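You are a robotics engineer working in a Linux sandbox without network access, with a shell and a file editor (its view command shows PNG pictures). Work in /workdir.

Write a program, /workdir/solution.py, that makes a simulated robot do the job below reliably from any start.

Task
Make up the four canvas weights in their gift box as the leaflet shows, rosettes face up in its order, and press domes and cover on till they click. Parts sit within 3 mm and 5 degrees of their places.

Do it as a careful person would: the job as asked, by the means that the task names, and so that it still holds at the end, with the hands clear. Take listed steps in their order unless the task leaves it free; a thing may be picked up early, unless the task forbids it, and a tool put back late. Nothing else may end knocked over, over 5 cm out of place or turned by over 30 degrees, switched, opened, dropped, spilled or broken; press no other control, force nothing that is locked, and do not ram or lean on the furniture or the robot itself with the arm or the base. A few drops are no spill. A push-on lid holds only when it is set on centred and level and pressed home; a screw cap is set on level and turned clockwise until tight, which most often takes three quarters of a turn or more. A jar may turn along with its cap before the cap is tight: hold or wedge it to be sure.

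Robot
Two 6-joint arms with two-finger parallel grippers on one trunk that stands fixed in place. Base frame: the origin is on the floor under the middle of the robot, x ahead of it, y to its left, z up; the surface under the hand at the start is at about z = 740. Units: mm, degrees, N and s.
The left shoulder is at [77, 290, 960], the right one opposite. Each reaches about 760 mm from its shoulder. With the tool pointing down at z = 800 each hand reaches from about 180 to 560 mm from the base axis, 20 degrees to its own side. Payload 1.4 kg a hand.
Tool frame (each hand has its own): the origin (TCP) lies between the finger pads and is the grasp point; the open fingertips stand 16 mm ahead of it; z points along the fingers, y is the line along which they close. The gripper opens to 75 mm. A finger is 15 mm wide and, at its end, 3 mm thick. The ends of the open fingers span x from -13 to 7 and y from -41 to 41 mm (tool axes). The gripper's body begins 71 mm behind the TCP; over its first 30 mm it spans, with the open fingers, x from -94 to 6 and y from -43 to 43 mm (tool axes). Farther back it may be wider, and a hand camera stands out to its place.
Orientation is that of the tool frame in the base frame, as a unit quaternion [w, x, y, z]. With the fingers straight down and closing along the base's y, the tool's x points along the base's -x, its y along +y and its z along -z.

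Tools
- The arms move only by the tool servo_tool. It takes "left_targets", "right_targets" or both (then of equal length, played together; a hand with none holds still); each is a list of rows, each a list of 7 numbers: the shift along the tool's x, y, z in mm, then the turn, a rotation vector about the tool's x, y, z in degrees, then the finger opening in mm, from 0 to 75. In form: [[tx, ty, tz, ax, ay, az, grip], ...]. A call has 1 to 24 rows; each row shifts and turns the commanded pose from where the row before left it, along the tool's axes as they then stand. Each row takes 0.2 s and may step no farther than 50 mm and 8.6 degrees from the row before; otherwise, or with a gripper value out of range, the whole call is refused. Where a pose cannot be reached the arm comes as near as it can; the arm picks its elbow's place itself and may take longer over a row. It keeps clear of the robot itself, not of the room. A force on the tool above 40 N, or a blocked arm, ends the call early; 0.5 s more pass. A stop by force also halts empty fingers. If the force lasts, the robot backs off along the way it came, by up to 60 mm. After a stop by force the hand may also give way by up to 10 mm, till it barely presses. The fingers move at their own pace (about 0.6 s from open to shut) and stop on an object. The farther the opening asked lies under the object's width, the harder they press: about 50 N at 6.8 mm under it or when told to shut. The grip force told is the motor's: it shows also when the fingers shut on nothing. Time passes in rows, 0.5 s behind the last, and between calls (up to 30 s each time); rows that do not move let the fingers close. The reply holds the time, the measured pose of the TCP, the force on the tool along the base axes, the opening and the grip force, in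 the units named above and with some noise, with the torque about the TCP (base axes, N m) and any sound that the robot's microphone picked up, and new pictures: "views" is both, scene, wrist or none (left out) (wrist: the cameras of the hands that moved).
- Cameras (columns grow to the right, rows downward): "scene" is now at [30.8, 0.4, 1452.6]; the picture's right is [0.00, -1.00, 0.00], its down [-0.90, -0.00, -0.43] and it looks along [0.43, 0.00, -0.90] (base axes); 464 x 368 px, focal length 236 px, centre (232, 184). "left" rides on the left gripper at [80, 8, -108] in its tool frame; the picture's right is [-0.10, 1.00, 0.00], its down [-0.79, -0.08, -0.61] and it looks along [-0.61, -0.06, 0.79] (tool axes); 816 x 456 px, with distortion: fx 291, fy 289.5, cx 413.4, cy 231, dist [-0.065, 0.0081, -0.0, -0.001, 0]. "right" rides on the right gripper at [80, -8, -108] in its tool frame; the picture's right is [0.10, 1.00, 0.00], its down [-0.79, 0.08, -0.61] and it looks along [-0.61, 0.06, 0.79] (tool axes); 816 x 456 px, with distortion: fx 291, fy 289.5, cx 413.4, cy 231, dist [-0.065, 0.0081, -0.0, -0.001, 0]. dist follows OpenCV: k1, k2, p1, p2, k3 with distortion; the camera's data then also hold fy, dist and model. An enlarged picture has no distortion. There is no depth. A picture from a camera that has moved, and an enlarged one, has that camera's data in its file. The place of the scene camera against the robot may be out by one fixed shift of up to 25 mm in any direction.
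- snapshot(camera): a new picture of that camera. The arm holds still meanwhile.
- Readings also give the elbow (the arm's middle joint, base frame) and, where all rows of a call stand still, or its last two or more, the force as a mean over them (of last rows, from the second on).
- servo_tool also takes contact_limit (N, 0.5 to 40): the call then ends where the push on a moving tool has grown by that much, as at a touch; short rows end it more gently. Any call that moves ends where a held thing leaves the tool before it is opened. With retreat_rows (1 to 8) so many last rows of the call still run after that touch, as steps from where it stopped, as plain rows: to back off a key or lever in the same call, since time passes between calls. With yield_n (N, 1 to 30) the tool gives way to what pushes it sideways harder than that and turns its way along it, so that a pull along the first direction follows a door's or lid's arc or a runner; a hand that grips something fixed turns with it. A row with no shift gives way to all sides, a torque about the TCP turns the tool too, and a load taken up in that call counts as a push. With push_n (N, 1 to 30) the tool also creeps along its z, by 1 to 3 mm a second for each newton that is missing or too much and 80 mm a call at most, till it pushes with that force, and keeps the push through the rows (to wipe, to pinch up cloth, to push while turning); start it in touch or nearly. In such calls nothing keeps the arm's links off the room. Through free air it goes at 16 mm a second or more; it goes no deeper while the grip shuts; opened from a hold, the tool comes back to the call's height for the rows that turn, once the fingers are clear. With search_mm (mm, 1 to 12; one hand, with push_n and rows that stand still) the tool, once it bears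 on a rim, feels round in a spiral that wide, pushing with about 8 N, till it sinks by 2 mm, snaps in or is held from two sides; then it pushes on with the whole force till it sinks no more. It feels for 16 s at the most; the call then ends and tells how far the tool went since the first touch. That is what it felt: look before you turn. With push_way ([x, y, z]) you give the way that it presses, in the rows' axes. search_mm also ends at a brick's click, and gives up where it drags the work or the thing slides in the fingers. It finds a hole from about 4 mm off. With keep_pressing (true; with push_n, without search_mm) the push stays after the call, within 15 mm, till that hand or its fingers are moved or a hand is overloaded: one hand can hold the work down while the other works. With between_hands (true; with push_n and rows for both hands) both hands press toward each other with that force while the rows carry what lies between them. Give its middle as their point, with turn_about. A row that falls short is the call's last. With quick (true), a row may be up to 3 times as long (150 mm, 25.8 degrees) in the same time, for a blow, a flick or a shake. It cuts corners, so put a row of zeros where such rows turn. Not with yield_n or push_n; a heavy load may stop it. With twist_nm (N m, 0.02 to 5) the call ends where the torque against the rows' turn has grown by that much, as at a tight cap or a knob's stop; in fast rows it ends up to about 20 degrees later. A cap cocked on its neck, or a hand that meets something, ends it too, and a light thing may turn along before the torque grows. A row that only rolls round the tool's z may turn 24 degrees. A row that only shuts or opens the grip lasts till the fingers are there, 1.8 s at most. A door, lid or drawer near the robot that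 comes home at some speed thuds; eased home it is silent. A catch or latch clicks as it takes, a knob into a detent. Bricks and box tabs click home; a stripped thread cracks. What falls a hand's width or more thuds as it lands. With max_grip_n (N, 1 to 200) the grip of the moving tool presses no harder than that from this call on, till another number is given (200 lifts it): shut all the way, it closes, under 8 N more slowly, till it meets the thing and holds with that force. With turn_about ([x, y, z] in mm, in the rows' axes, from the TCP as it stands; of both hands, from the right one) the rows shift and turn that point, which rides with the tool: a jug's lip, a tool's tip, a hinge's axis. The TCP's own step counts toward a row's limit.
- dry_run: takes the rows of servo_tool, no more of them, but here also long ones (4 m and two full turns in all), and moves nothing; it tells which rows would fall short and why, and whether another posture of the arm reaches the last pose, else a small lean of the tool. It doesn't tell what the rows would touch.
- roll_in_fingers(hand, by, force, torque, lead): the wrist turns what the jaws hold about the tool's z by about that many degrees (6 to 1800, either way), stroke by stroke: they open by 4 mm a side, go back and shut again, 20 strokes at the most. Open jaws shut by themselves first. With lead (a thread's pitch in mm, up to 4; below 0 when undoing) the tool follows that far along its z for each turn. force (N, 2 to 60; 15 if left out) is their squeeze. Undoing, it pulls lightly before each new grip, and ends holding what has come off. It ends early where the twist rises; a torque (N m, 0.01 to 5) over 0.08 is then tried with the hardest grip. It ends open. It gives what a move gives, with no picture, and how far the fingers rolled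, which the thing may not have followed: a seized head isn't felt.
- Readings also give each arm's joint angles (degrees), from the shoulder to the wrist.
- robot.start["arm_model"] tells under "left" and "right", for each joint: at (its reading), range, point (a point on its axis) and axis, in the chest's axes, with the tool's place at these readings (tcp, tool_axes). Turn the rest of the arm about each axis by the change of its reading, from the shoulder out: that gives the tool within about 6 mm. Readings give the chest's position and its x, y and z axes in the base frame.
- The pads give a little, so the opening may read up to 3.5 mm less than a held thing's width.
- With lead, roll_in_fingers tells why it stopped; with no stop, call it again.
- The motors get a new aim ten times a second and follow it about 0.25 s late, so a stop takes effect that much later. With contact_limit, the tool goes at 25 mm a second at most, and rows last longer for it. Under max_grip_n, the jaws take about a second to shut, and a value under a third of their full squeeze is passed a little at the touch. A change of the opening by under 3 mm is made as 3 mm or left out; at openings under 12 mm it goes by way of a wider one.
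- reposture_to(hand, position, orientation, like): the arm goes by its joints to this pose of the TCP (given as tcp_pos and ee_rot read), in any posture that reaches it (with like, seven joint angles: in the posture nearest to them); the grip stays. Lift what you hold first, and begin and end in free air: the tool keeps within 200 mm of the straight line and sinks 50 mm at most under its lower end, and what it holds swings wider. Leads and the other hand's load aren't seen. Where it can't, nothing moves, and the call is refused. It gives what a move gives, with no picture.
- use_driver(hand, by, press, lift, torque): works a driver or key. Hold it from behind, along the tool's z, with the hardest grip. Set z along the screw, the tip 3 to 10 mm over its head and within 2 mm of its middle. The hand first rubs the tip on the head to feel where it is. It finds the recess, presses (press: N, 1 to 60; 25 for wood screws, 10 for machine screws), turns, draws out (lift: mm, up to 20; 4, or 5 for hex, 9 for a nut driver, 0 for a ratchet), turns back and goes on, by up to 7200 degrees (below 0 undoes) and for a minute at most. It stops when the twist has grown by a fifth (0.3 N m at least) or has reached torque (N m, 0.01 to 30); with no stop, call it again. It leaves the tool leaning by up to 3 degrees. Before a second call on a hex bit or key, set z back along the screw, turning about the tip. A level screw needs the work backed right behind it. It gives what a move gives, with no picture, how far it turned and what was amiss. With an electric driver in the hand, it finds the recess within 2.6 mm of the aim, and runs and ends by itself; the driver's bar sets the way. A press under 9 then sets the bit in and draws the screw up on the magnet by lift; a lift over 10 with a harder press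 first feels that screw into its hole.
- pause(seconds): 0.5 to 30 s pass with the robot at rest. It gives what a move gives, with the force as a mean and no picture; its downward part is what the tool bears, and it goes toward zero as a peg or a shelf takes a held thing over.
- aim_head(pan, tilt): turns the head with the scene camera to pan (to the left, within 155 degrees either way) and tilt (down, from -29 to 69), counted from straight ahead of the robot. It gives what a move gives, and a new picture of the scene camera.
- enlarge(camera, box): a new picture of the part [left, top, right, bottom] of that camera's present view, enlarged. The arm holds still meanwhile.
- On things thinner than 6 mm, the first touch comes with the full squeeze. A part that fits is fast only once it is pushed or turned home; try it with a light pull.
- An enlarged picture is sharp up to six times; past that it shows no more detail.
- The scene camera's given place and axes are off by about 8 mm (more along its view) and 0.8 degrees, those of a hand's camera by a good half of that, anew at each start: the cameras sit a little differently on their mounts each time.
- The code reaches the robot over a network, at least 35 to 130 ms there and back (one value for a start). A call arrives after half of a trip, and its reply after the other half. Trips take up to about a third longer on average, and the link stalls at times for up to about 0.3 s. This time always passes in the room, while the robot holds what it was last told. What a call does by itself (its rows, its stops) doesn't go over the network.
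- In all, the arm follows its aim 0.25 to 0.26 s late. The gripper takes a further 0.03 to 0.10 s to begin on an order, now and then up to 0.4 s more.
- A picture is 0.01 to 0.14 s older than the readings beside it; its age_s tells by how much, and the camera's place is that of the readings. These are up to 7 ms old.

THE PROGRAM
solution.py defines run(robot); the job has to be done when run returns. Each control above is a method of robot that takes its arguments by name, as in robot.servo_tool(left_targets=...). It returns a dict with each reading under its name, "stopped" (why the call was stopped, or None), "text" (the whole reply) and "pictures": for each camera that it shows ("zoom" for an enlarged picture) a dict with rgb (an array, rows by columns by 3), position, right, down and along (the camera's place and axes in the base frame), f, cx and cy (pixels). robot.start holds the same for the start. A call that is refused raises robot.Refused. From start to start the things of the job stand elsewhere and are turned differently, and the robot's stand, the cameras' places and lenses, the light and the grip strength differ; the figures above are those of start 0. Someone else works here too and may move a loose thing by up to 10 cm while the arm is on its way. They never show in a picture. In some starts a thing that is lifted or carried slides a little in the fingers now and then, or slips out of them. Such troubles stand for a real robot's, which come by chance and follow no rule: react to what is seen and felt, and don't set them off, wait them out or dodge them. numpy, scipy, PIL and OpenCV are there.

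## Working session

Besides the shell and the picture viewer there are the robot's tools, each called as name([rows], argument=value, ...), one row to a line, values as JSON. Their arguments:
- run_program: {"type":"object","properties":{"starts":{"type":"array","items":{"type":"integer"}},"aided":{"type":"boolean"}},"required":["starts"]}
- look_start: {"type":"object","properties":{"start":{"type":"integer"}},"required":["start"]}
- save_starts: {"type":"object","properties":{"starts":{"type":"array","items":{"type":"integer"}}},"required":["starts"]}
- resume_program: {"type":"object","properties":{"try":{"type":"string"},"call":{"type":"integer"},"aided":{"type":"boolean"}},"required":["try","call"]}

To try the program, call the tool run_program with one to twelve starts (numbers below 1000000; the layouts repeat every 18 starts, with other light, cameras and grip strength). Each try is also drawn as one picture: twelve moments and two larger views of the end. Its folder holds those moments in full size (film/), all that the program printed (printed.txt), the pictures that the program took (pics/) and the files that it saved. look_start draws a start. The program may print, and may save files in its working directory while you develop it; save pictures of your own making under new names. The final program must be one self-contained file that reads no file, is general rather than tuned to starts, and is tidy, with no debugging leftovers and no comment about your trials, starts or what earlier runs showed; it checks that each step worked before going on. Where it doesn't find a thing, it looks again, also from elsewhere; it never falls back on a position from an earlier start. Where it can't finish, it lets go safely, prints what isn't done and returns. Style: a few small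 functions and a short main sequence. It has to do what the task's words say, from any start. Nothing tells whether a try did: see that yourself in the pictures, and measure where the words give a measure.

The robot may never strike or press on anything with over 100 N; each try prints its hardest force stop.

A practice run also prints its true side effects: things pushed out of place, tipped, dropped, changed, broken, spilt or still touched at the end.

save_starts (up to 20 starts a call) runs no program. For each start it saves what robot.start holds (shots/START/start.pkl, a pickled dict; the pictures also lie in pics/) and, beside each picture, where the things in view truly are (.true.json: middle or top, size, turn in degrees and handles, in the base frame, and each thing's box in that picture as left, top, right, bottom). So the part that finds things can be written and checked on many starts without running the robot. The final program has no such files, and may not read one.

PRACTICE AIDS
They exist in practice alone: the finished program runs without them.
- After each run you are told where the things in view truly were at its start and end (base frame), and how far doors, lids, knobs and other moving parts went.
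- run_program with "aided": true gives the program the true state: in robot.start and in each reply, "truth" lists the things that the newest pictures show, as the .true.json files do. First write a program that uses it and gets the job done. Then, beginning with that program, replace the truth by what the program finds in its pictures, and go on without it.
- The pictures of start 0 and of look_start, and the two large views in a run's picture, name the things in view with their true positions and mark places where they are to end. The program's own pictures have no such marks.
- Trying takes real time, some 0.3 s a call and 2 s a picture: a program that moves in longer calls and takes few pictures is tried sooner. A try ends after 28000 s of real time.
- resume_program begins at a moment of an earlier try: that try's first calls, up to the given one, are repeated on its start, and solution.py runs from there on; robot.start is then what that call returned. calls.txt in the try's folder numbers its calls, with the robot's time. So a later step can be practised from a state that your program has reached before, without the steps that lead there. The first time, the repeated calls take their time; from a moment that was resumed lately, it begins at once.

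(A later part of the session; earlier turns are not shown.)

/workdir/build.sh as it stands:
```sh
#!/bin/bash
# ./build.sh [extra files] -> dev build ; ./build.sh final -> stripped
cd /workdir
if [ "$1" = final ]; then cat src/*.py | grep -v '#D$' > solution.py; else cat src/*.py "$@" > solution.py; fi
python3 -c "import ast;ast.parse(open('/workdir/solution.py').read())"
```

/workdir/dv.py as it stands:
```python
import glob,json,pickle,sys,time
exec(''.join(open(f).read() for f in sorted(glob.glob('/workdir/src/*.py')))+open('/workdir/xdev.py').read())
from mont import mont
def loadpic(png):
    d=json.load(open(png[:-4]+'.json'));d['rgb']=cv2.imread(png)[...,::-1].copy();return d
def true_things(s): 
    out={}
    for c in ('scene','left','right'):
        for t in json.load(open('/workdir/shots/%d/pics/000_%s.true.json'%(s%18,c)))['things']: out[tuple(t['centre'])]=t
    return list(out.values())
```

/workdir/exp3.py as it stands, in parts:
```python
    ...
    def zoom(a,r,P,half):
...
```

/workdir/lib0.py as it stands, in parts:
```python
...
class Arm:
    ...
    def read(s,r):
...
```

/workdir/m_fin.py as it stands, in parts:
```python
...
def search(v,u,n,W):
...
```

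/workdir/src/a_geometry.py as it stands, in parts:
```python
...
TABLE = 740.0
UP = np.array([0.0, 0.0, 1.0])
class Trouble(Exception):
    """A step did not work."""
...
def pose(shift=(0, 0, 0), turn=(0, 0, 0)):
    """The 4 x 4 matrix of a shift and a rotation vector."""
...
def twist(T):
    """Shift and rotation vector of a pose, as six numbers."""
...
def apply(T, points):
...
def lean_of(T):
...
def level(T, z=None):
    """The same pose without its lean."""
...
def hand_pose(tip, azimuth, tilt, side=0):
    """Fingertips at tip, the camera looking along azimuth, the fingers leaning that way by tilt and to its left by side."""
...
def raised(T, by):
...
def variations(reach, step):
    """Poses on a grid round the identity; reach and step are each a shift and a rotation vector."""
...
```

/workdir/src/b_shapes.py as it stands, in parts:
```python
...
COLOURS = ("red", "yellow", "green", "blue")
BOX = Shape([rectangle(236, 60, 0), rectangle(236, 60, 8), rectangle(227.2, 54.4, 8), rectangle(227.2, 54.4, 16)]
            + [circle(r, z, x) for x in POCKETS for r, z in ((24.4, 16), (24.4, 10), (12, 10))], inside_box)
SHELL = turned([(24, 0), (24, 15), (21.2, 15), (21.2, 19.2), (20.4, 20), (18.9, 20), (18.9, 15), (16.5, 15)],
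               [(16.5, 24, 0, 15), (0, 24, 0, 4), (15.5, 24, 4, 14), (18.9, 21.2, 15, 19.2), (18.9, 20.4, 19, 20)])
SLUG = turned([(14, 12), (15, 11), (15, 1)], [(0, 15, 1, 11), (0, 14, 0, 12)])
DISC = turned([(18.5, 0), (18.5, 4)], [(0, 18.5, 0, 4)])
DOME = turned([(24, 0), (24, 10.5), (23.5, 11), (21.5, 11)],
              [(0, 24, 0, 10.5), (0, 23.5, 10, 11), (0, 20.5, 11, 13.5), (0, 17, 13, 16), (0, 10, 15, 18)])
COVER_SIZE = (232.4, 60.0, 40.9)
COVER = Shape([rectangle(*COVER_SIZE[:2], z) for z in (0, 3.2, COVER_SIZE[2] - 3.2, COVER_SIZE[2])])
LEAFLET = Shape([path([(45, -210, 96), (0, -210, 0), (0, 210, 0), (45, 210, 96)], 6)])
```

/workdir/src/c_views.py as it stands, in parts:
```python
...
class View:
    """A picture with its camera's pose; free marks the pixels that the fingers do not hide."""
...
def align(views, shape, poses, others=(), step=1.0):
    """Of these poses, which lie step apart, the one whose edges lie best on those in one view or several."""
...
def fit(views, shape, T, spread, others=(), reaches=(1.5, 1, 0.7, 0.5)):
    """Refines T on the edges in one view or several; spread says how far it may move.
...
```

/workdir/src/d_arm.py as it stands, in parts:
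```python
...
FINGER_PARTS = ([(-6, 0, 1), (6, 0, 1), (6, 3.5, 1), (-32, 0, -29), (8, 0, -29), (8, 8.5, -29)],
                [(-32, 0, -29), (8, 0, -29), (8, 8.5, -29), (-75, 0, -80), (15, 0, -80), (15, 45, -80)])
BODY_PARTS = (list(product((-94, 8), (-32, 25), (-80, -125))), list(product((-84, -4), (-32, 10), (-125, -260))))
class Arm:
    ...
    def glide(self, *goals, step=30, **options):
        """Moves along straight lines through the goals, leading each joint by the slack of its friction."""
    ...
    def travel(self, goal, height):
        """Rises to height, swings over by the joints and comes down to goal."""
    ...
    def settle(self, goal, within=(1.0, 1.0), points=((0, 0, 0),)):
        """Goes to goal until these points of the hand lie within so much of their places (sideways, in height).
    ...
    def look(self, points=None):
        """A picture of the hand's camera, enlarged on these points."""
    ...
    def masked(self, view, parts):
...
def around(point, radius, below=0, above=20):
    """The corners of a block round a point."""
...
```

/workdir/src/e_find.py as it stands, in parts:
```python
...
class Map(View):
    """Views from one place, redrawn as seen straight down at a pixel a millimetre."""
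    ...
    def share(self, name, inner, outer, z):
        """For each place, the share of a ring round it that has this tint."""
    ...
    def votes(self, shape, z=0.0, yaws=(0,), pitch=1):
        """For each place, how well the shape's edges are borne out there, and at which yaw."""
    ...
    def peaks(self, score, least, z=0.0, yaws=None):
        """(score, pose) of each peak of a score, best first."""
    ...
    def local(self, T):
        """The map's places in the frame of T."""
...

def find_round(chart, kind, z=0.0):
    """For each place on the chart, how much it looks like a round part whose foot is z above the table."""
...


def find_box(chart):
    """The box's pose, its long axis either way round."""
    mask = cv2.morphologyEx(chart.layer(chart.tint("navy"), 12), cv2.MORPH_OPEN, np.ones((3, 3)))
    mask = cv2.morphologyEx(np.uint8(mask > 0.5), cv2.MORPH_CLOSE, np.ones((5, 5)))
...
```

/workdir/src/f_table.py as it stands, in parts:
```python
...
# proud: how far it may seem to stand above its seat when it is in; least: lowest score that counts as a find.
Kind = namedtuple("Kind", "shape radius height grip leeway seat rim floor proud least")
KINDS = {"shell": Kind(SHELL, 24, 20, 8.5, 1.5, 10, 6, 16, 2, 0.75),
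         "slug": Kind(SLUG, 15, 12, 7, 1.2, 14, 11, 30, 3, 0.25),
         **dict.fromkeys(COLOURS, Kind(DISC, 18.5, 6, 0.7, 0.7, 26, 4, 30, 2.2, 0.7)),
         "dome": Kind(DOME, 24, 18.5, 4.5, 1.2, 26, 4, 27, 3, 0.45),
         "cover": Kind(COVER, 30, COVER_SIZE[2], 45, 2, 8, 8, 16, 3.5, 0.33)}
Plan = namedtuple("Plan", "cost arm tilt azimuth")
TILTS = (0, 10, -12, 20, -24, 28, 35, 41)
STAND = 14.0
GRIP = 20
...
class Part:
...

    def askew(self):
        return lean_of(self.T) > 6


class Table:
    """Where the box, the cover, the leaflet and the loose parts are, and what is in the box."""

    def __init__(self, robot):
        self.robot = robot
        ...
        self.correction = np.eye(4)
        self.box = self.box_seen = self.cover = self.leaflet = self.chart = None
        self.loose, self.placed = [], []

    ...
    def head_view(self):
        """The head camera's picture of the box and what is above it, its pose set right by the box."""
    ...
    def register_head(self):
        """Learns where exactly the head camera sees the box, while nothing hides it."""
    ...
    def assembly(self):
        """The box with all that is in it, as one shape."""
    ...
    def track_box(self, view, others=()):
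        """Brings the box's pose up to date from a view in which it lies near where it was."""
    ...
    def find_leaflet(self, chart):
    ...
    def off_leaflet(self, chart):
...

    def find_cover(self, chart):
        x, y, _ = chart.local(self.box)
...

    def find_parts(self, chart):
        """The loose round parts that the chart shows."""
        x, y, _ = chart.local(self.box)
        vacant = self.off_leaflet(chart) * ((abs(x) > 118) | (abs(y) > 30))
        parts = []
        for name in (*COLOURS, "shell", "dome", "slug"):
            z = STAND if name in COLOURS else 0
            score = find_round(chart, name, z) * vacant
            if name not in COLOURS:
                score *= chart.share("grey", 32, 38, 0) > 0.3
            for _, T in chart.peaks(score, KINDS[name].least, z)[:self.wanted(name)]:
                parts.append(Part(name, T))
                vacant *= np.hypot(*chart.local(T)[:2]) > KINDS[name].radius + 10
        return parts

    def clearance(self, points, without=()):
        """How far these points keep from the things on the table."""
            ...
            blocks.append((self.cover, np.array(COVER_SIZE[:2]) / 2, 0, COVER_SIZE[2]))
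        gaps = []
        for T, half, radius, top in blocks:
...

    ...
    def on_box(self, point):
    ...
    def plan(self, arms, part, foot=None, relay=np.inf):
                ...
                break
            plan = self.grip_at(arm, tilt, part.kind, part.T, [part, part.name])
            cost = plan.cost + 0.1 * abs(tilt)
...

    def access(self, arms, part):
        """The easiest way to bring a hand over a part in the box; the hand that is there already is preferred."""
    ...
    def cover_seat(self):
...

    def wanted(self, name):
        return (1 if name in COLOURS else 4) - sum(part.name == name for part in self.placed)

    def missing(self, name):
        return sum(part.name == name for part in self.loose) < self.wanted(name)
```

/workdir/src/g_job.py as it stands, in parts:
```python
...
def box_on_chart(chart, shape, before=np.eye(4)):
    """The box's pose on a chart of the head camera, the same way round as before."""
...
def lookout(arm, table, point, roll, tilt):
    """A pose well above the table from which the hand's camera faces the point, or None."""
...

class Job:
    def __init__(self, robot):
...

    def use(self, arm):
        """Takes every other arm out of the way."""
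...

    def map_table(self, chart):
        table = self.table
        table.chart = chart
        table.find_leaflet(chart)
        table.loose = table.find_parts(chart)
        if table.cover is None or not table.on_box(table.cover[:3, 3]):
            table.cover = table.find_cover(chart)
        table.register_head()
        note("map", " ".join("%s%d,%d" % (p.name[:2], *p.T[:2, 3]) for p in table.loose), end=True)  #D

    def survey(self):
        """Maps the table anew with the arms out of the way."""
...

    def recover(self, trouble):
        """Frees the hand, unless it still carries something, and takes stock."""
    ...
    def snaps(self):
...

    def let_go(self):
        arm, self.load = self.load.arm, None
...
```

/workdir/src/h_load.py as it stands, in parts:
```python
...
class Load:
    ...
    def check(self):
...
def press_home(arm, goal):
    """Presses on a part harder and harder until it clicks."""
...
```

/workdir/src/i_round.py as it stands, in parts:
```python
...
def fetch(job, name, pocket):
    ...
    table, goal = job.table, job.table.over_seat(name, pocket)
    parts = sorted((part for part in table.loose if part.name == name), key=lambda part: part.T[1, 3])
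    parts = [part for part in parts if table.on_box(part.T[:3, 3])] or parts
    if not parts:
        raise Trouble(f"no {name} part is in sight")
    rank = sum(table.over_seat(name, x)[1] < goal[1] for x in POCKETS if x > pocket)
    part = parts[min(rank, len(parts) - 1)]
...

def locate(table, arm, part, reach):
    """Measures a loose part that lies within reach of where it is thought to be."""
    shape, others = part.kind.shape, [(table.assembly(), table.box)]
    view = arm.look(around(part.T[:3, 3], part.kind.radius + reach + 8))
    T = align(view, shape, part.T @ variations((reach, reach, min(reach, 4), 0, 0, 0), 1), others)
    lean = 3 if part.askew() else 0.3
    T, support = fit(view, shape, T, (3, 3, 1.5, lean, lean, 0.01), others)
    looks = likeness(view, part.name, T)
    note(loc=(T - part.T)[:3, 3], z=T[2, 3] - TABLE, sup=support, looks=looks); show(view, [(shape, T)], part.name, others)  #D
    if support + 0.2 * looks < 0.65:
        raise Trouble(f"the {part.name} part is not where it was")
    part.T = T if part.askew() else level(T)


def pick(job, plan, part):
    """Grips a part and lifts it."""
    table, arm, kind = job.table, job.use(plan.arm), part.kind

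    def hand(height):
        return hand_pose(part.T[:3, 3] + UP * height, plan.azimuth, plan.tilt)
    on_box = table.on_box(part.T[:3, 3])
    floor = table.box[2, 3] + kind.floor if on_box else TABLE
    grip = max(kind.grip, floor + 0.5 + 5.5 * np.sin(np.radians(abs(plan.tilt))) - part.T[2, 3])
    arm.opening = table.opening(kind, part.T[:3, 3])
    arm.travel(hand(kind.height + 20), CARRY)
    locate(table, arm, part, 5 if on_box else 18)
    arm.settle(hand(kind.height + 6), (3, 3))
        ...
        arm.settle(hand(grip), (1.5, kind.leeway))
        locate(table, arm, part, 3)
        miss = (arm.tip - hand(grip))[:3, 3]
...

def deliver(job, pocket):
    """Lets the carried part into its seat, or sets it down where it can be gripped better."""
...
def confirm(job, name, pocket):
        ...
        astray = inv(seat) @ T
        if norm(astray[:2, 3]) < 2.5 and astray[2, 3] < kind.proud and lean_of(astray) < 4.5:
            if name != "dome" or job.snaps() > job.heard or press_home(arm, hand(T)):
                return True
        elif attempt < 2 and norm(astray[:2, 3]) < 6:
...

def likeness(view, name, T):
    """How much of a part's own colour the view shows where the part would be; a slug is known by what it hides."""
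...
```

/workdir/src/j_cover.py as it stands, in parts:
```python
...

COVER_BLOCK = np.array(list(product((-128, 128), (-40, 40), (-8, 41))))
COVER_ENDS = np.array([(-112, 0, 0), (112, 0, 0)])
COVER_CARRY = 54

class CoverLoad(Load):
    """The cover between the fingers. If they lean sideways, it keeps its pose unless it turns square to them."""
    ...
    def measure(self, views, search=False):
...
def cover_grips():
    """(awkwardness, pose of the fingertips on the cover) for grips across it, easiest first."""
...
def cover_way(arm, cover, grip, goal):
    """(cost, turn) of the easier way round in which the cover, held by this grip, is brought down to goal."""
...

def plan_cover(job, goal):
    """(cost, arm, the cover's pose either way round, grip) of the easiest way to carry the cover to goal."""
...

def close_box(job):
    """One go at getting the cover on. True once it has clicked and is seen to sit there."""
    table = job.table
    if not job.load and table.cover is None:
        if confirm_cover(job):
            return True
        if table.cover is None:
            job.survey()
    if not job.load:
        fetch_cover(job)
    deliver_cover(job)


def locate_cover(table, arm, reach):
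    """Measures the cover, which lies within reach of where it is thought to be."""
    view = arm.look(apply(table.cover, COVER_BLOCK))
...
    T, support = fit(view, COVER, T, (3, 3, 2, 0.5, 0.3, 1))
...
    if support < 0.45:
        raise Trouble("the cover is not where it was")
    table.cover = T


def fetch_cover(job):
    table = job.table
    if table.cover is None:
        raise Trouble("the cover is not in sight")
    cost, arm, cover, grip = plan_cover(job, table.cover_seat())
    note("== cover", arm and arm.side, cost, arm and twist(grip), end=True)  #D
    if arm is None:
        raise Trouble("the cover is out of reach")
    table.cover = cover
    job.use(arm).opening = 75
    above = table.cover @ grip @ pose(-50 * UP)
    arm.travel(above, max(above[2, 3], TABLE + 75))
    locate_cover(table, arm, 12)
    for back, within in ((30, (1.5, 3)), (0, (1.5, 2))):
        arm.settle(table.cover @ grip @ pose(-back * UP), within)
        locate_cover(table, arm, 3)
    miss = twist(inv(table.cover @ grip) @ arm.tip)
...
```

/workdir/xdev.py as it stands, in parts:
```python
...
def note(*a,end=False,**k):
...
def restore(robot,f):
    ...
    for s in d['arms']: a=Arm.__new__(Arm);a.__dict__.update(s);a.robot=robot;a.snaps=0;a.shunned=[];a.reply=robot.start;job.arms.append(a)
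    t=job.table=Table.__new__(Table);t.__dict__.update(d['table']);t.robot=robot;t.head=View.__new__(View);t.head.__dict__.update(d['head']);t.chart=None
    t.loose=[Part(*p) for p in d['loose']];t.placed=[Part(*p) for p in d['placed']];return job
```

View /tmp/m.jpg

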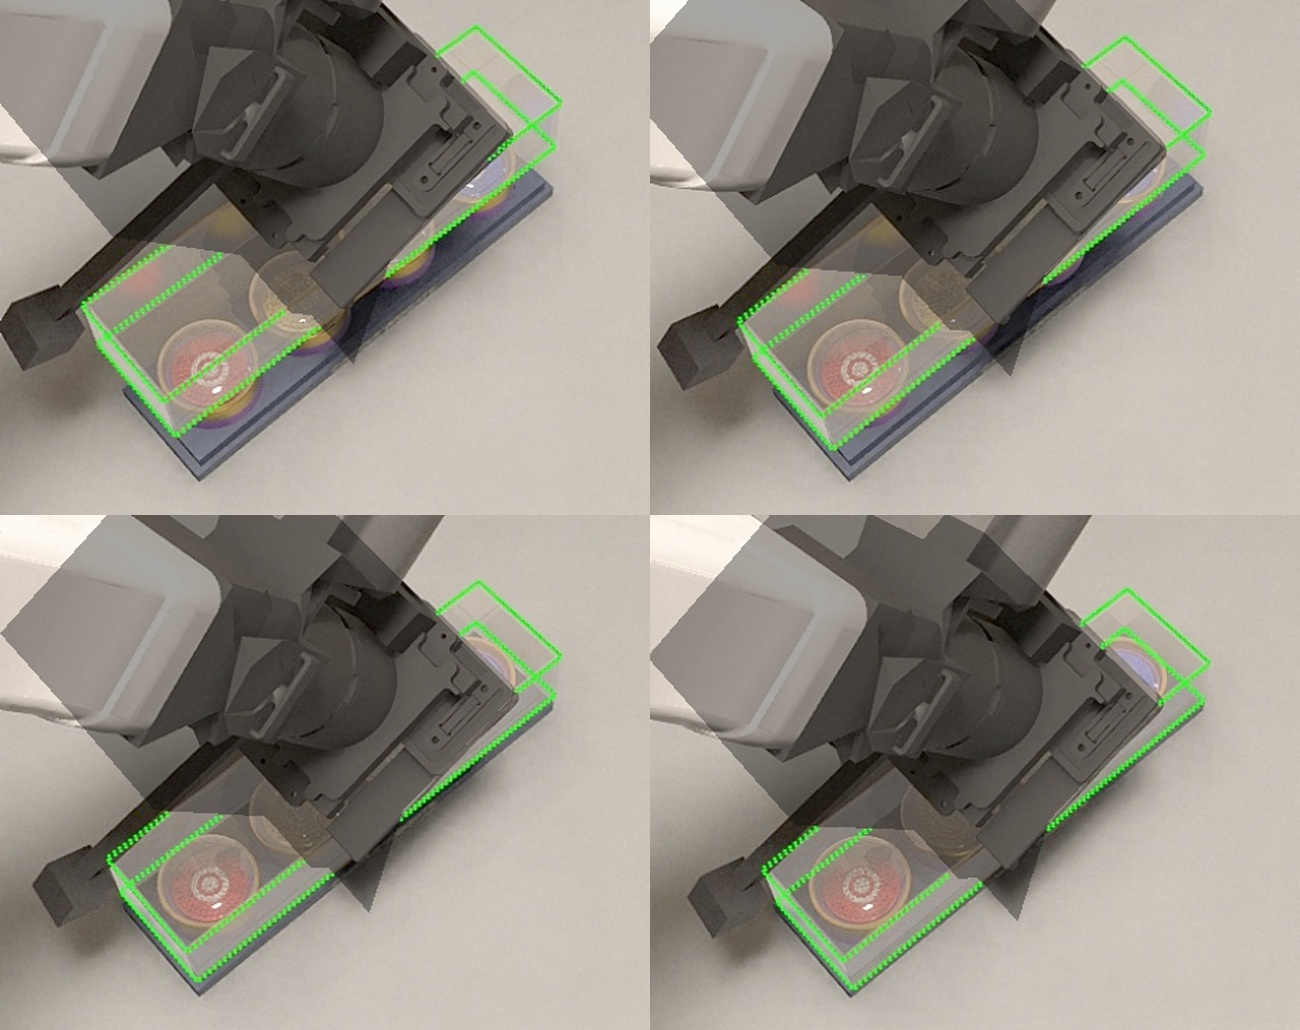

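```bash
cd /workdir && python3 - <<'E'
p='src/j_cover.py';s=open(p).read()
old=s[s.index('def close_box'):]
new='''def close_box(job):
    """One go at getting the cover on. True once it is seen on the box and has clicked."""
    if not job.load:
        if job.table.cover is None and confirm_cover(job):
            return True
        job.survey()
        fetch_cover(job)
    deliver_cover(job)


def locate_cover(table, arm, reach):
    """Measures the cover, which lies within reach of where it is thought to be."""
    view = arm.look(apply(table.cover, COVER_BLOCK))
    T = align(view, COVER, table.cover @ variations((reach, reach, 3, 0, 0, reach / 3), (1, 1, 1, 1, 1, 0.5)))
    T, support = fit(view, COVER, T, (3, 3, 2, 0.5, 0.3, 1))
    note(loc=twist(inv(table.cover) @ T), sup=support, end=True); show(view, [(COVER, T)], "cover")  #D
    table.cover = T if support > 0.42 else None
    if table.cover is None:
        raise Trouble("the cover is not where it was")


def fetch_cover(job):
    """Grips the cover and lifts it."""
    table = job.table
    job.search("cover", lambda: table.cover is not None)
    cost, arm, cover, grip = plan_cover(job, table.cover_seat())
    note("== cover", arm and arm.side, cost, arm and twist(grip), end=True)  #D
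    if arm is None:
        raise Trouble("the cover is out of reach")
    table.cover = cover
    job.use(arm).opening = 75
    above = cover @ grip @ pose(-50 * UP)
    arm.travel(above, max(above[2, 3], TABLE + 75))
    locate_cover(table, arm, 12)
    for back, within in ((30, (1.5, 3)), (0, (1.5, 2))):
        arm.settle(table.cover @ grip @ pose(-back * UP), within)
        locate_cover(table, arm, 3)
    miss = twist(inv(table.cover @ grip) @ arm.tip)
    if (abs(miss[:3]) > (15, 5, 5)).any():
        raise Trouble("the fingers do not get round the cover")
    arm.grip(0, GRIP)
    note(miss=miss, w=arm.width, end=True)  #D
    load = CoverLoad(arm, Part("cover", table.cover))
    load.check()
    job.load, table.cover = load, None
    arm.glide(raised(arm.tip, 15), step=5)
    load.check()


def deliver_cover(job):
    """Lowers the cover over the domes and onto the box, and lets go."""
    load, table = job.load, job.table
    arm = job.use(load.arm)
    cost, turn = cover_way(arm, load.part.T, inv(load.held), table.cover_seat())
    load.tries += 1
    if cost == np.inf or load.tries > 3:
        return put_back(job)

    def place(height):
        return table.cover_seat() @ pose(UP * height, UP * turn)

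    def lower(height, within):
        """Brings the cover to this height over its seat, and tells how far its ends are then seen to be off."""
        arm.settle(load.hand(place(height)), (within, 1.5), apply(load.held, COVER_ENDS))
        view = arm.look(apply(load.T, COVER_BLOCK))
        if height > 40:
            table.track_box(view)
        load.measure([view, arm.masked(table.head_view(), FINGER_PARTS + BODY_PARTS)], search=height > 40)
        note("rel", height, twist(inv(place(0)) @ load.T), arm.force, end=True)  #D
        return apply(load.T, COVER_ENDS) - apply(place(height), COVER_ENDS)

    def centre(height, within):
        return any(norm(lower(height, within)[:, :2], axis=1).max() < within + 0.4 * attempt for attempt in range(1, 5))
    above = load.hand(place(COVER_CARRY))
    arm.travel(above, above[2, 3])
    if centre(46, 2):
        arm.settle(load.hand(place(30)), (1.5, 2.5), apply(load.held, COVER_ENDS))
        for _ in range(3):
            if centre(12, 0.8) and lower(1, 1)[:, 2].max() < 3.5 or job.snaps() > job.heard:
                return job.let_go()
    raise Trouble("the cover does not go down on the box")


def put_back(job):
    """Returns the cover to where it was picked up."""
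    load, arm = job.load, job.load.arm
    above = load.hand(raised(load.part.T, COVER_CARRY + 8))
    arm.travel(above, above[2, 3])
    arm.settle(load.hand(raised(load.part.T, 1)), (2, 1.5))
    load.check()
    job.table.cover = load.part.T
    job.let_go()


def confirm_cover(job):
    """Presses home a cover that sits on the box. False if there is none, or if it has to be gripped anew."""
    table = job.table
    for along in (0, -70, 70):
        plan = table.access(job.arms, Part("cover", table.cover_seat() @ pose((along, 0, 0))))
        arm = job.use(plan.arm)

        def hand(height):
            return hand_pose(apply(table.cover_seat(), (along, 0, COVER_SIZE[2] + height)), plan.azimuth, plan.tilt)
        arm.opening = 75
        arm.travel(hand(40), hand(40)[2, 3])
        T = cover_on_box(table, arm)
        if T is None:
            return False
        if job.snaps() > job.heard:
            return True
        miss = apply(T, COVER_ENDS) - apply(table.cover_seat(), COVER_ENDS)
        if norm(miss[:, :2], axis=1).max() > 3.5 or miss[:, 2].max() > 6:
            break
        if press_home(arm, hand(1)):
            return True
    table.cover = T
    return False


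def cover_on_box(table, arm):
    """The pose of a cover that lies on the box, or None."""
    view, best = arm.look(apply(table.cover_seat(), COVER_BLOCK)), (None, 0.45)
    table.track_box(view)
    for height, reach, step, doubt in ((1, (0,) * 6, 1, 0), (4, (8, 8, 6, 8, 2, 2), (2, 1.5, 2, 4, 1, 1), 0.04),
                                       (20, (24, 24, 18, 0, 8, 8), (4, 3, 6, 1, 4, 2), 0.08)):
        if best[1] < 0.7:
            T = align(view, COVER, raised(table.cover_seat(), height) @ variations(reach, step), step=np.max(step) / 2)
            T, support = fit(view, COVER, T, (3, 3, 3, 4, 2, 1), reaches=(2.5, 1.5, 1, 0.7, 0.5))
            note("RES", twist(inv(table.cover_seat()) @ T), support)  #D
            best = max(best, (T, support - doubt), key=lambda found: found[1])
    note(end=True); show(view, [(COVER, table.cover_seat() if best[0] is None else best[0])], "onbox")  #D
    return best[0]
'''
s=s.replace(old,new);open(p,'w').write(s)

p='src/f_table.py';s=open(p).read()
old=s[s.index('    def find_parts(self'):s.index('    def clearance')]
new='''    def find_parts(self, chart):
        """Adds the loose round parts that the chart shows to those that are known."""
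        x, y, _ = chart.local(self.box)
        vacant = self.off_leaflet(chart) * ((abs(x) > 118) | (abs(y) > 30))
        for name in filter(self.missing, (*COLOURS, "shell", "dome", "slug")):
            z = STAND if name in COLOURS else 0
            score = find_round(chart, name, z) * vacant
            if name not in COLOURS:
                score *= chart.share("grey", 32, 38, 0) > 0.3
            for part in self.loose:
                score *= np.hypot(*chart.local(part.T)[:2]) > part.kind.radius + 10
            self.loose += [Part(name, T) for _, T in chart.peaks(score, KINDS[name].least, z)[:self.missing(name)]]

'''
s=s.replace(old,new)
old=s[s.index('    def wanted(self'):]
new='''    def missing(self, name):
        """How many parts of this name are neither known to lie loose nor in their places."""
        return max(0, (1 if name in COLOURS else 4) - sum(part.name == name for part in self.loose + self.placed))
'''
s=s.replace(old,new);open(p,'w').write(s)

p='src/g_job.py';s=open(p).read()
s=s.replace('''        table.chart = chart
        table.find_leaflet(chart)
        table.loose = table.find_parts(chart)
''','''        table.chart, table.loose = chart, []
        table.find_leaflet(chart)
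        table.find_parts(chart)
''')
s=s.replace('''    def recover(self''','''    def search(self, name, found):
        """Looks over the table with the hands' cameras until a part is found."""
        table = self.table
        for arm, (x, y) in product(self.arms, ((330, 20), (300, 300), (560, 350), (580, 60))):
            point = np.array([x, y * arm.sign, TABLE])
            goal = None if found() else lookout(arm, table, point, 0, 10)
            if goal is not None:
                self.use(arm).travel(goal, TABLE + 75)
                chart = Map([arm.look()], point[:2] - 220, point[:2] + 220)
                table.find_parts(chart)
                table.cover = table.find_cover(chart) if table.cover is None else table.cover
                note("SEARCH", " ".join("%s%d,%d" % (p.name[:2], *p.T[:2, 3]) for p in table.loose), end=True)  #D
        if not found():
            raise Trouble(f"no {name} is in sight")

    def recover(self''')
open(p,'w').write(s)

p='src/i_round.py';s=open(p).read()
s=s.replace('''    parts = sorted((part for part in table.loose if part.name == name), key=lambda part: part.T[1, 3])
    parts = [part for part in parts if table.on_box(part.T[:3, 3])] or parts
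    if not parts:
        raise Trouble(f"no {name} part is in sight")
''','''    job.search(f"{name} part", lambda: any(part.name == name for part in table.loose))
    parts = sorted((part for part in table.loose if part.name == name), key=lambda part: part.T[1, 3])
    parts = [part for part in parts if table.on_box(part.T[:3, 3])] or parts
''')
old=s[s.index('    T = align(view, shape, part.T @ variations((reach, reach, min(reach, 4)'):s.index('    looks = likeness(view, part.name, T)\n    note(loc')]
new='''    lean, T, support = 3 if part.askew() else 0.3, part.T, 0
    for drop in (0, STAND / 2, STAND) if part.name in COLOURS and reach > 5 else (0,):
        if support < 0.75:
            start = align(view, shape, raised(part.T, -drop) @ variations((reach, reach, min(reach, 4), 0, 0, 0), 1), others)
            T, support = max((T, support), fit(view, shape, start, (3, 3, 1.5, lean, lean, 0.01), others), key=lambda found: found[1])
'''
s=s.replace(old,new)
s=s.replace('''        if norm(astray[:2, 3]) < 2.5 and astray[2, 3] < kind.proud and lean_of(astray) < 4.5:
            if name != "dome" or job.snaps() > job.heard or press_home(arm, hand(T)):
''','''        if name == "dome" and job.snaps() > job.heard:
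            return True
        if norm(astray[:2, 3]) < 2.5 and astray[2, 3] < kind.proud and lean_of(astray) < 4.5:
            if name != "dome" or press_home(arm, hand(T)):
''')
open(p,'w').write(s)
E
cat > m_wr.py <<'E'
from dv import *
# wrist-view detection on start pictures, and false cover scores
for s in (0,3,5,9,12,15):
    tt=true_things(s);b=[t for t in tt if 'box base' in t['name']][0]
    for cam in ('left','right'):
        v=View(loadpic('shots/%d/pics/000_%s.png'%(s,cam)));p=v.T[:3,3]+v.T[:3,2]*(TABLE-v.T[2,3])/v.T[2,2]
        tb=Table.__new__(Table);tb.placed=[];tb.loose=[];tb.leaflet=None;tb.box=pose([*b['centre'][:2],TABLE],UP*b['yaw'])
        c=Map([v],p[:2]-220,p[:2]+220);tb.find_parts(c)
        key={'sh':'shell','sl':'slug','do':'dome'}
        out=[]
        for q in tb.loose:
            d=min([norm(np.array(t['centre'][:2])-q.T[:2,3]) for t in tt if key.get(q.name[:2],'disc') in t['name']]+[999]);out.append('%s:%d'%(q.name[:2],d))
        print(s,cam,'%d'%(v.T[2,3]-TABLE),' '.join(out),'| in range',sum(abs(np.array(t['centre'][:2])-p[:2]).max()<190 for t in tt))
E
python3 m_wr.py
```

```text
0 left 323 sh:23 sl:15 sl:21 sl:17 sl:183 | in range 5
0 right 373 bl:10 do:8 | in range 1
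3 left 354 sh:12 sh:6 sl:10 sl:303 sl:140 sl:280 | in range 3
3 right 324 ye:19 gr:24 sh:24 do:12 do:111 sl:199 sl:184 sl:195 | in range 7
5 left 329 ye:4 do:4 sl:8 sl:163 sl:393 | in range 5
5 right 329 re:34 ye:22 gr:32 sh:7 sh:12 do:10 do:104 sl:548 sl:274 | in range 7
9 left 323 sh:12 sh:10 sh:15 sh:11 do:10 sl:23 sl:11 sl:219 sl:212 | in range 5
9 right 322 sl:589 sl:849 | in range 1
12 left 328 sh:12 sh:19 sh:10 sl:14 sl:5 sl:10 sl:249 | in range 7
12 right 370 re:19 ye:13 gr:14 bl:17 do:15 do:20 do:23 sl:259 sl:174 sl:250 | in range 7
15 left 387 sh:7 sh:11 sh:2 sh:8 sl:4 sl:11 | in range 9
15 right 351 re:12 ye:8 gr:10 sh:6 do:7 do:14 do:100 sl:5 sl:260 sl:271 sl:270 | in range 7
```

```bash
cd /workdir && python3 - <<'E'
p='src/f_table.py';s=open(p).read()
old=s[s.index('Kind = namedtuple'):s.index('Plan = namedtuple')]
new='''Kind = namedtuple("Kind", "shape count radius height grip leeway seat rim floor proud least")
KINDS = {**dict.fromkeys(COLOURS, Kind(DISC, 1, 18.5, 6, 0.7, 0.7, 26, 4, 30, 2.2, 0.7)),
         "shell": Kind(SHELL, 4, 24, 20, 8.5, 1.5, 10, 6, 16, 2, 0.75),
         "dome": Kind(DOME, 4, 24, 18.5, 4.5, 1.2, 26, 4, 27, 3, 0.45),
         "slug": Kind(SLUG, 4, 15, 12, 7, 1.2, 14, 11, 30, 3, 0.25),
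         "cover": Kind(COVER, 1, 30, COVER_SIZE[2], 45, 2, 8, 8, 16, 6, 0.33)}
'''
s=s.replace(old,new)
s=s.replace('''    def askew(self):
        return lean_of(self.T) > 6
''','''    def askew(self):
        return lean_of(self.T) > 6

    def block(self):
        """The room that it takes: half its length and width, a rounding beyond these, and its height."""
        half, radius = (np.array(COVER_SIZE[:2]) / 2, 0) if self.name == "cover" else ((0, 0), self.kind.radius)
        return half, radius, self.kind.height
''')
s=s.replace('"""Where the box, the cover, the leaflet and the loose parts are, and what is in the box."""','"""Where the box, the leaflet and the loose parts are, what is in the box, and where a part was sought in vain."""')
s=s.replace("self.box = self.box_seen = self.cover = self.leaflet = self.chart = None\n        self.loose, self.placed = [], []","self.box = self.box_seen = self.leaflet = self.chart = None\n        self.loose, self.placed, self.blanks = [], [], []")
old=s[s.index('    def find_cover(self'):s.index('        gaps = []')]
new='''    def find_parts(self, chart, names=KINDS):
        """The missing parts that the chart shows outside the box."""
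        x, y, _ = chart.local(self.box)
        vacant, found = self.off_leaflet(chart) * ((abs(x) > 118) | (abs(y) > 30)), []
        for name in filter(self.missing, names):
            z, yaws = STAND * (name in COLOURS), None
            if name == "cover":
                chart.field *= cv2.erode(vacant, np.ones((15, 15)))[..., None]
                score, yaws = chart.votes(COVER, 0, np.arange(0, 180, 3), 2)
            else:
                score = find_round(chart, name, z) * vacant
                for part in self.loose + found:
                    score *= np.hypot(*chart.local(part.T)[:2]) > part.kind.radius + 10
            found += [Part(name, T) for _, T in chart.peaks(score, KINDS[name].least, z, yaws)[:self.missing(name)]]
        return found

    def clearance(self, points, without=()):
        """How far these points keep from the things on the table."""
        blocks = [(self.box, (118, 30), 0, 16)]
        blocks += [(self.box @ part.T, *part.block()) for part in self.placed if part not in without]
        blocks += [(part.T, *part.block()) for part in self.loose if part not in without]
'''
s=s.replace(old,new)
s=s.replace("part.kind, part.T, [part, part.name])","part.kind, part.T, [part])")
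s=s.replace("max(0, (1 if name in COLOURS else 4) - sum(part.name == name for part in self.loose + self.placed))","max(0, KINDS[name].count - sum(part.name == name for part in self.loose + self.placed))")
s=s.replace('''    def missing(self''','''    def lying(self, name):
        return [part for part in self.loose if part.name == name]

    def missing(self''')
open(p,'w').write(s)

p='src/e_find.py';s=open(p).read()
old=s[s.index('def find_round'):s.index('def find_box')]
new='''def find_round(chart, name, z):
    """For each place on the chart, how much it looks like a round part whose foot is z above the table."""
    if name in COLOURS:
        rim = chart.share(name, 11, 18, z + 4) - chart.share(name, 23, 27, z + 4) / 2
        return rim * np.clip(chart.share("pale", 0, 9, z + 5) * 6, 0, 1)
    if name == "shell":
        score = chart.share("purple", 0, 23, z + 12)
    elif name == "slug":
        plain = np.minimum(chart.share("grey", 0, 12, z + 12), 1 - 4 * chart.share("gold", 16, 26, z + 6))
        score = chart.votes(SLUG, z)[0] * np.clip(plain * 1.3, 0, 1)
    else:
        ring = chart.share("gold", 19, 26, z + 6) - chart.share("gold", 0, 13, z + 6) - chart.share("gold", 33, 38, z + 6)
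        score = chart.votes(DOME, z)[0].clip(0) * np.clip(ring * 3, 0, 1)
    return score * (chart.share("grey", 32, 38, 0) > 0.3)


'''
s=s.replace(old,new);open(p,'w').write(s)

p='src/g_job.py';s=open(p).read()
old=s[s.index('    def map_table(self'):s.index('    def survey(self')]
new='''    def map_table(self, chart):
        table = self.table
        table.chart, table.loose = chart, []
        table.find_leaflet(chart)
        table.loose = [part for part in table.find_parts(chart) if sum(norm(part.T[:2, 3] - blank) < 20 for blank in table.blanks) < 2]
        table.register_head()
        note("map", " ".join("%s%d,%d" % (p.name[:2], *p.T[:2, 3]) for p in table.loose), end=True)  #D

'''
s=s.replace(old,new)
old=s[s.index('    def search(self'):s.index('    def recover(self')]
new='''    def search(self, name):
        """The loose parts of this name. If none is known, the hands' cameras look over the table for one."""
        table = self.table
        for arm, (x, y) in product(self.arms, ((330, 20), (300, 300), (560, 350), (580, 60))):
            point = np.array([x, y * arm.sign, TABLE])
            goal = None if table.lying(name) else lookout(arm, table, point, 0, 10)
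            if goal is not None:
                self.use(arm).travel(goal, TABLE + 75)
                chart = Map([arm.look()], point[:2] - 220, point[:2] + 220)
                table.loose += [part for part in table.find_parts(chart, [name]) if locate(table, arm, part, 12)]
                note("SEARCH", " ".join("%s%d,%d" % (p.name[:2], *p.T[:2, 3]) for p in table.lying(name)), end=True)  #D
        if not table.lying(name):
            raise Trouble(f"no {name} part is in sight")
        return table.lying(name)

    def find_again(self, arm, part, reach):
        """Measures a loose part anew."""
        if not locate(self.table, arm, part, reach):
            self.table.blanks.append(part.T[:2, 3])
            raise Trouble(f"the {part.name} part is not where it was")

'''
s=s.replace(old,new)
s=s.replace('''class Job:''','''def locate(table, arm, part, reach):
    """Measures a loose part that lies within reach of where it is thought to be. False if it is not there."""
    shape, others = part.kind.shape, [(table.assembly(), table.box)]
    if part.name == "cover":
        view = arm.look(apply(part.T, COVER_BLOCK))
        T = align(view, shape, part.T @ variations((reach, reach, 3, 0, 0, reach / 3), (1, 1, 1, 1, 1, 0.5)))
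        part.T, support = fit(view, shape, T, (3, 3, 2, 0.5, 0.3, 1))
        note(sup=support, end=True); show(view, [(COVER, part.T)], "cover")  #D
        return support > 0.42
    view = arm.look(around(part.T[:3, 3], part.kind.radius + reach + 8))
    lean, T, support = 3 if part.askew() else 0.3, part.T, 0
    for drop in (0, STAND / 2, STAND) if part.name in COLOURS and reach > 5 else (0,):
        if support < 0.75:
            start = align(view, shape, raised(part.T, -drop) @ variations((reach, reach, min(reach, 4), 0, 0, 0), 1), others)
            T, support = max((T, support), fit(view, shape, start, (3, 3, 1.5, lean, lean, 0.01), others), key=lambda found: found[1])
    looks = likeness(view, part.name, T)
    note(loc=(T - part.T)[:3, 3], z=T[2, 3] - TABLE, sup=support, looks=looks); show(view, [(shape, T)], part.name, others)  #D
    if support + 0.2 * looks > 0.65:
        part.T = T if part.askew() else level(T)
    return support + 0.2 * looks > 0.65


class Job:''')
open(p,'w').write(s)

p='src/i_round.py';s=open(p).read()
s=s.replace(s[s.index('def locate('):s.index('def pick(')],'')
s=s.replace('''    job.search(f"{name} part", lambda: any(part.name == name for part in table.loose))
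    parts = sorted((part for part in table.loose if part.name == name), key=lambda part: part.T[1, 3])
''','''    parts = sorted(job.search(name), key=lambda part: part.T[1, 3])
''')
s=s.replace("locate(table, arm, part, 5 if on_box else 18)","job.find_again(arm, part, 5 if on_box else 18)").replace("locate(table, arm, part, 3)","job.find_again(arm, part, 3)")
lk=s[s.index('def likeness('):]
s=s.replace('\n\n'+lk,'');open(p,'w').write(s)
p='src/e_find.py';s=open(p).read()
s=s.replace('def find_box(',lk+'\n\ndef find_box(');open(p,'w').write(s)

p='src/b_shapes.py';s=open(p).read()
s=s.replace('LEAFLET =','''COVER_BLOCK = np.array(list(product((-128, 128), (-40, 40), (-8, 41))))
COVER_ENDS = np.array([(-112, 0, 0), (112, 0, 0)])
LEAFLET =''');open(p,'w').write(s)

p='src/j_cover.py';s=open(p).read()
s=s.replace('''COVER_BLOCK = np.array(list(product((-128, 128), (-40, 40), (-8, 41))))
COVER_ENDS = np.array([(-112, 0, 0), (112, 0, 0)])
''','')
old=s[s.index('def plan_cover'):s.index('def deliver_cover')]
new='''def plan_cover(job, part):
    """(cost, arm, the cover's pose either way round, grip) of the easiest way to carry the cover to the box."""
    best = (np.inf, None, None, None)
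    for (awkward, grip), arm, turn in product(cover_grips(), job.arms, (0, 180)):
        if awkward > best[0]:
            break
        T = part.T @ pose(turn=UP * turn)
        cost = awkward + job.table.cost(arm, T @ grip, 75, [part])
        if cost < best[0]:
            best = min(best, (cost + cover_way(arm, T, grip, job.table.cover_seat())[0], arm, T, grip), key=lambda plan: plan[0])
    return best


def close_box(job):
    """One go at getting the cover on. True once it is seen on the box and has clicked."""
    if not job.load and job.table.missing("cover"):
        if confirm_cover(job):
            return True
        if job.table.missing("cover"):
            job.survey()
    if not job.load:
        fetch_cover(job)
    deliver_cover(job)


def fetch_cover(job):
    """Grips the cover and lifts it."""
    table, part = job.table, job.search("cover")[0]
    cost, arm, T, grip = plan_cover(job, part)
    note("== cover", arm and arm.side, cost, arm and twist(grip), end=True)  #D
    if arm is None:
        raise Trouble("the cover is out of reach")
    job.use(None)
    table.register_head()
    part.T, arm.opening, above = T, 75, T @ grip @ pose(-50 * UP)
    arm.travel(above, max(above[2, 3], TABLE + 75))
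    job.find_again(arm, part, 12)
    for back, within in ((30, (1.5, 3)), (0, (1.5, 2))):
        arm.settle(part.T @ grip @ pose(-back * UP), within)
        job.find_again(arm, part, 3)
    miss = twist(inv(part.T @ grip) @ arm.tip)
    note(miss=miss)  #D
    if (abs(miss[:3]) > (15, 5, 5)).any():
        raise Trouble("the fingers do not get round the cover")
    job.lift(arm, part, CoverLoad)


'''
s=s.replace(old,new)
s=s.replace('''    job.table.cover = load.part.T
''','''    job.table.loose.append(load.part)
''')
s=s.replace('''    table.cover = T
    return False''','''    table.loose.append(Part("cover", T))
    return False''').replace("miss[:, 2].max() > 6:",'miss[:, 2].max() > KINDS["cover"].proud:')
open(p,'w').write(s)

p='src/g_job.py';s=open(p).read()
s=s.replace('''    def let_go(self):''','''    def lift(self, arm, part, holder):
        """Shuts the fingers on a part and lifts it a little."""
        arm.grip(0, GRIP)
        note(w=arm.width, end=True)  #D
        load = holder(arm, part)
        load.check()
        self.load = load
        self.table.loose.remove(part)
        arm.glide(raised(arm.tip, 15), step=5)
        load.check()

    def let_go(self):''')
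open(p,'w').write(s)
p='src/i_round.py';s=open(p).read()
old=s[s.index('    arm.grip(0, GRIP)'):s.index('def deliver(')]
s=s.replace(old,'''    note(miss=miss)  #D
    job.lift(arm, part, Load)
    job.load.measure()


''')
open(p,'w').write(s)
p='xdev.py';s=open(p).read()
s=s.replace("t.chart=None\n","t.chart=None;t.blanks=[]\n");open(p,'w').write(s)
E
cat > m_map.py <<'E'
from dv import *
for s in (18,19,20,21,22,27,29,30,32,35):
    fs=sorted(glob.glob('runs/017_start%d/pics/*zoom.png'%s));V=[View(loadpic(f)) for f in fs]
    tb=Table.__new__(Table);tb.placed=[];tb.loose=[];c=Map(V,(150,-550),(790,550));B=box_on_chart(c,BOX)
    t=[t for t in true_things(s) if 'box' in t['name']][0];tb.box=pose([*t['centre'][:2],TABLE],UP*t['yaw'])
    c=Map([View(loadpic(f),pose(tb.box[:3,3]-B[:3,3])) for f in fs],(150,-550),(790,550));t0=time.time()
    tb.find_leaflet(c);P=tb.find_parts(c);t1=time.time()-t0;cov=P[-1].T;sc,yw=c.votes(COVER,0,np.arange(0,180,3),2)
    x,y,_=c.local(cov);c.field*=((abs(x)>150)|(abs(y)>60))[...,None];f=c.votes(COVER,0,np.arange(0,180,3),2)[0].max()
    print(s,len(P),P[-1].name,cov[:2,3],'%.2f false %.2f  %.0fs'%(sc.max(),f,t1))
E
python3 m_map.py; ./build.sh xdev.py; grep -n "table.cover\b\|find_cover\|wanted" src/*.py
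```

```text
18 17 cover [518.  28.] 0.59 false 0.26  12s
19 17 cover [632. -98.] 0.69 false 0.27  10s
20 17 cover [566. -50.] 0.56 false 0.26  10s
21 17 cover [558.  64.] 0.55 false 0.26  10s
22 17 cover [576. 132.] 0.51 false 0.21  11s
27 17 cover [548. 150.] 0.60 false 0.29  11s
29 17 cover [530. -62.] 0.59 false 0.28  11s
30 17 cover [568.  24.] 0.53 false 0.28  11s
32 17 cover [574.  84.] 0.51 false 0.24  10s
35 17 cover [578. 122.] 0.60 false 0.26  11s
```

```bash
cd /workdir && sed -i 's/8, 8, 16, 6, 0.33)/8, 8, 16, 6, 0.38)/' src/f_table.py && ./build.sh xdev.py && cat > st.sh <<'E'
#!/bin/bash
# per-run summary
for d in runs/$1_start*; do echo "--- $d $(tail -1 $d/printed.txt | cut -c1-150)"; grep -oE "TROUBLE.*|BLOCKED|REFUSED.*|SEARCH|rub |heard=[a-z]*|== down|== cover|stopped=.{0,60}" $d/log.txt | sort | uniq -c | tr -s ' ' | tr '\n' ';'; echo; done
E
chmod +x st.sh; df -h /workdir | tail -1; du -sh runs
```

```text
/dev/vda        252G  3.3G   78G   4% /
1.9G	runs
```

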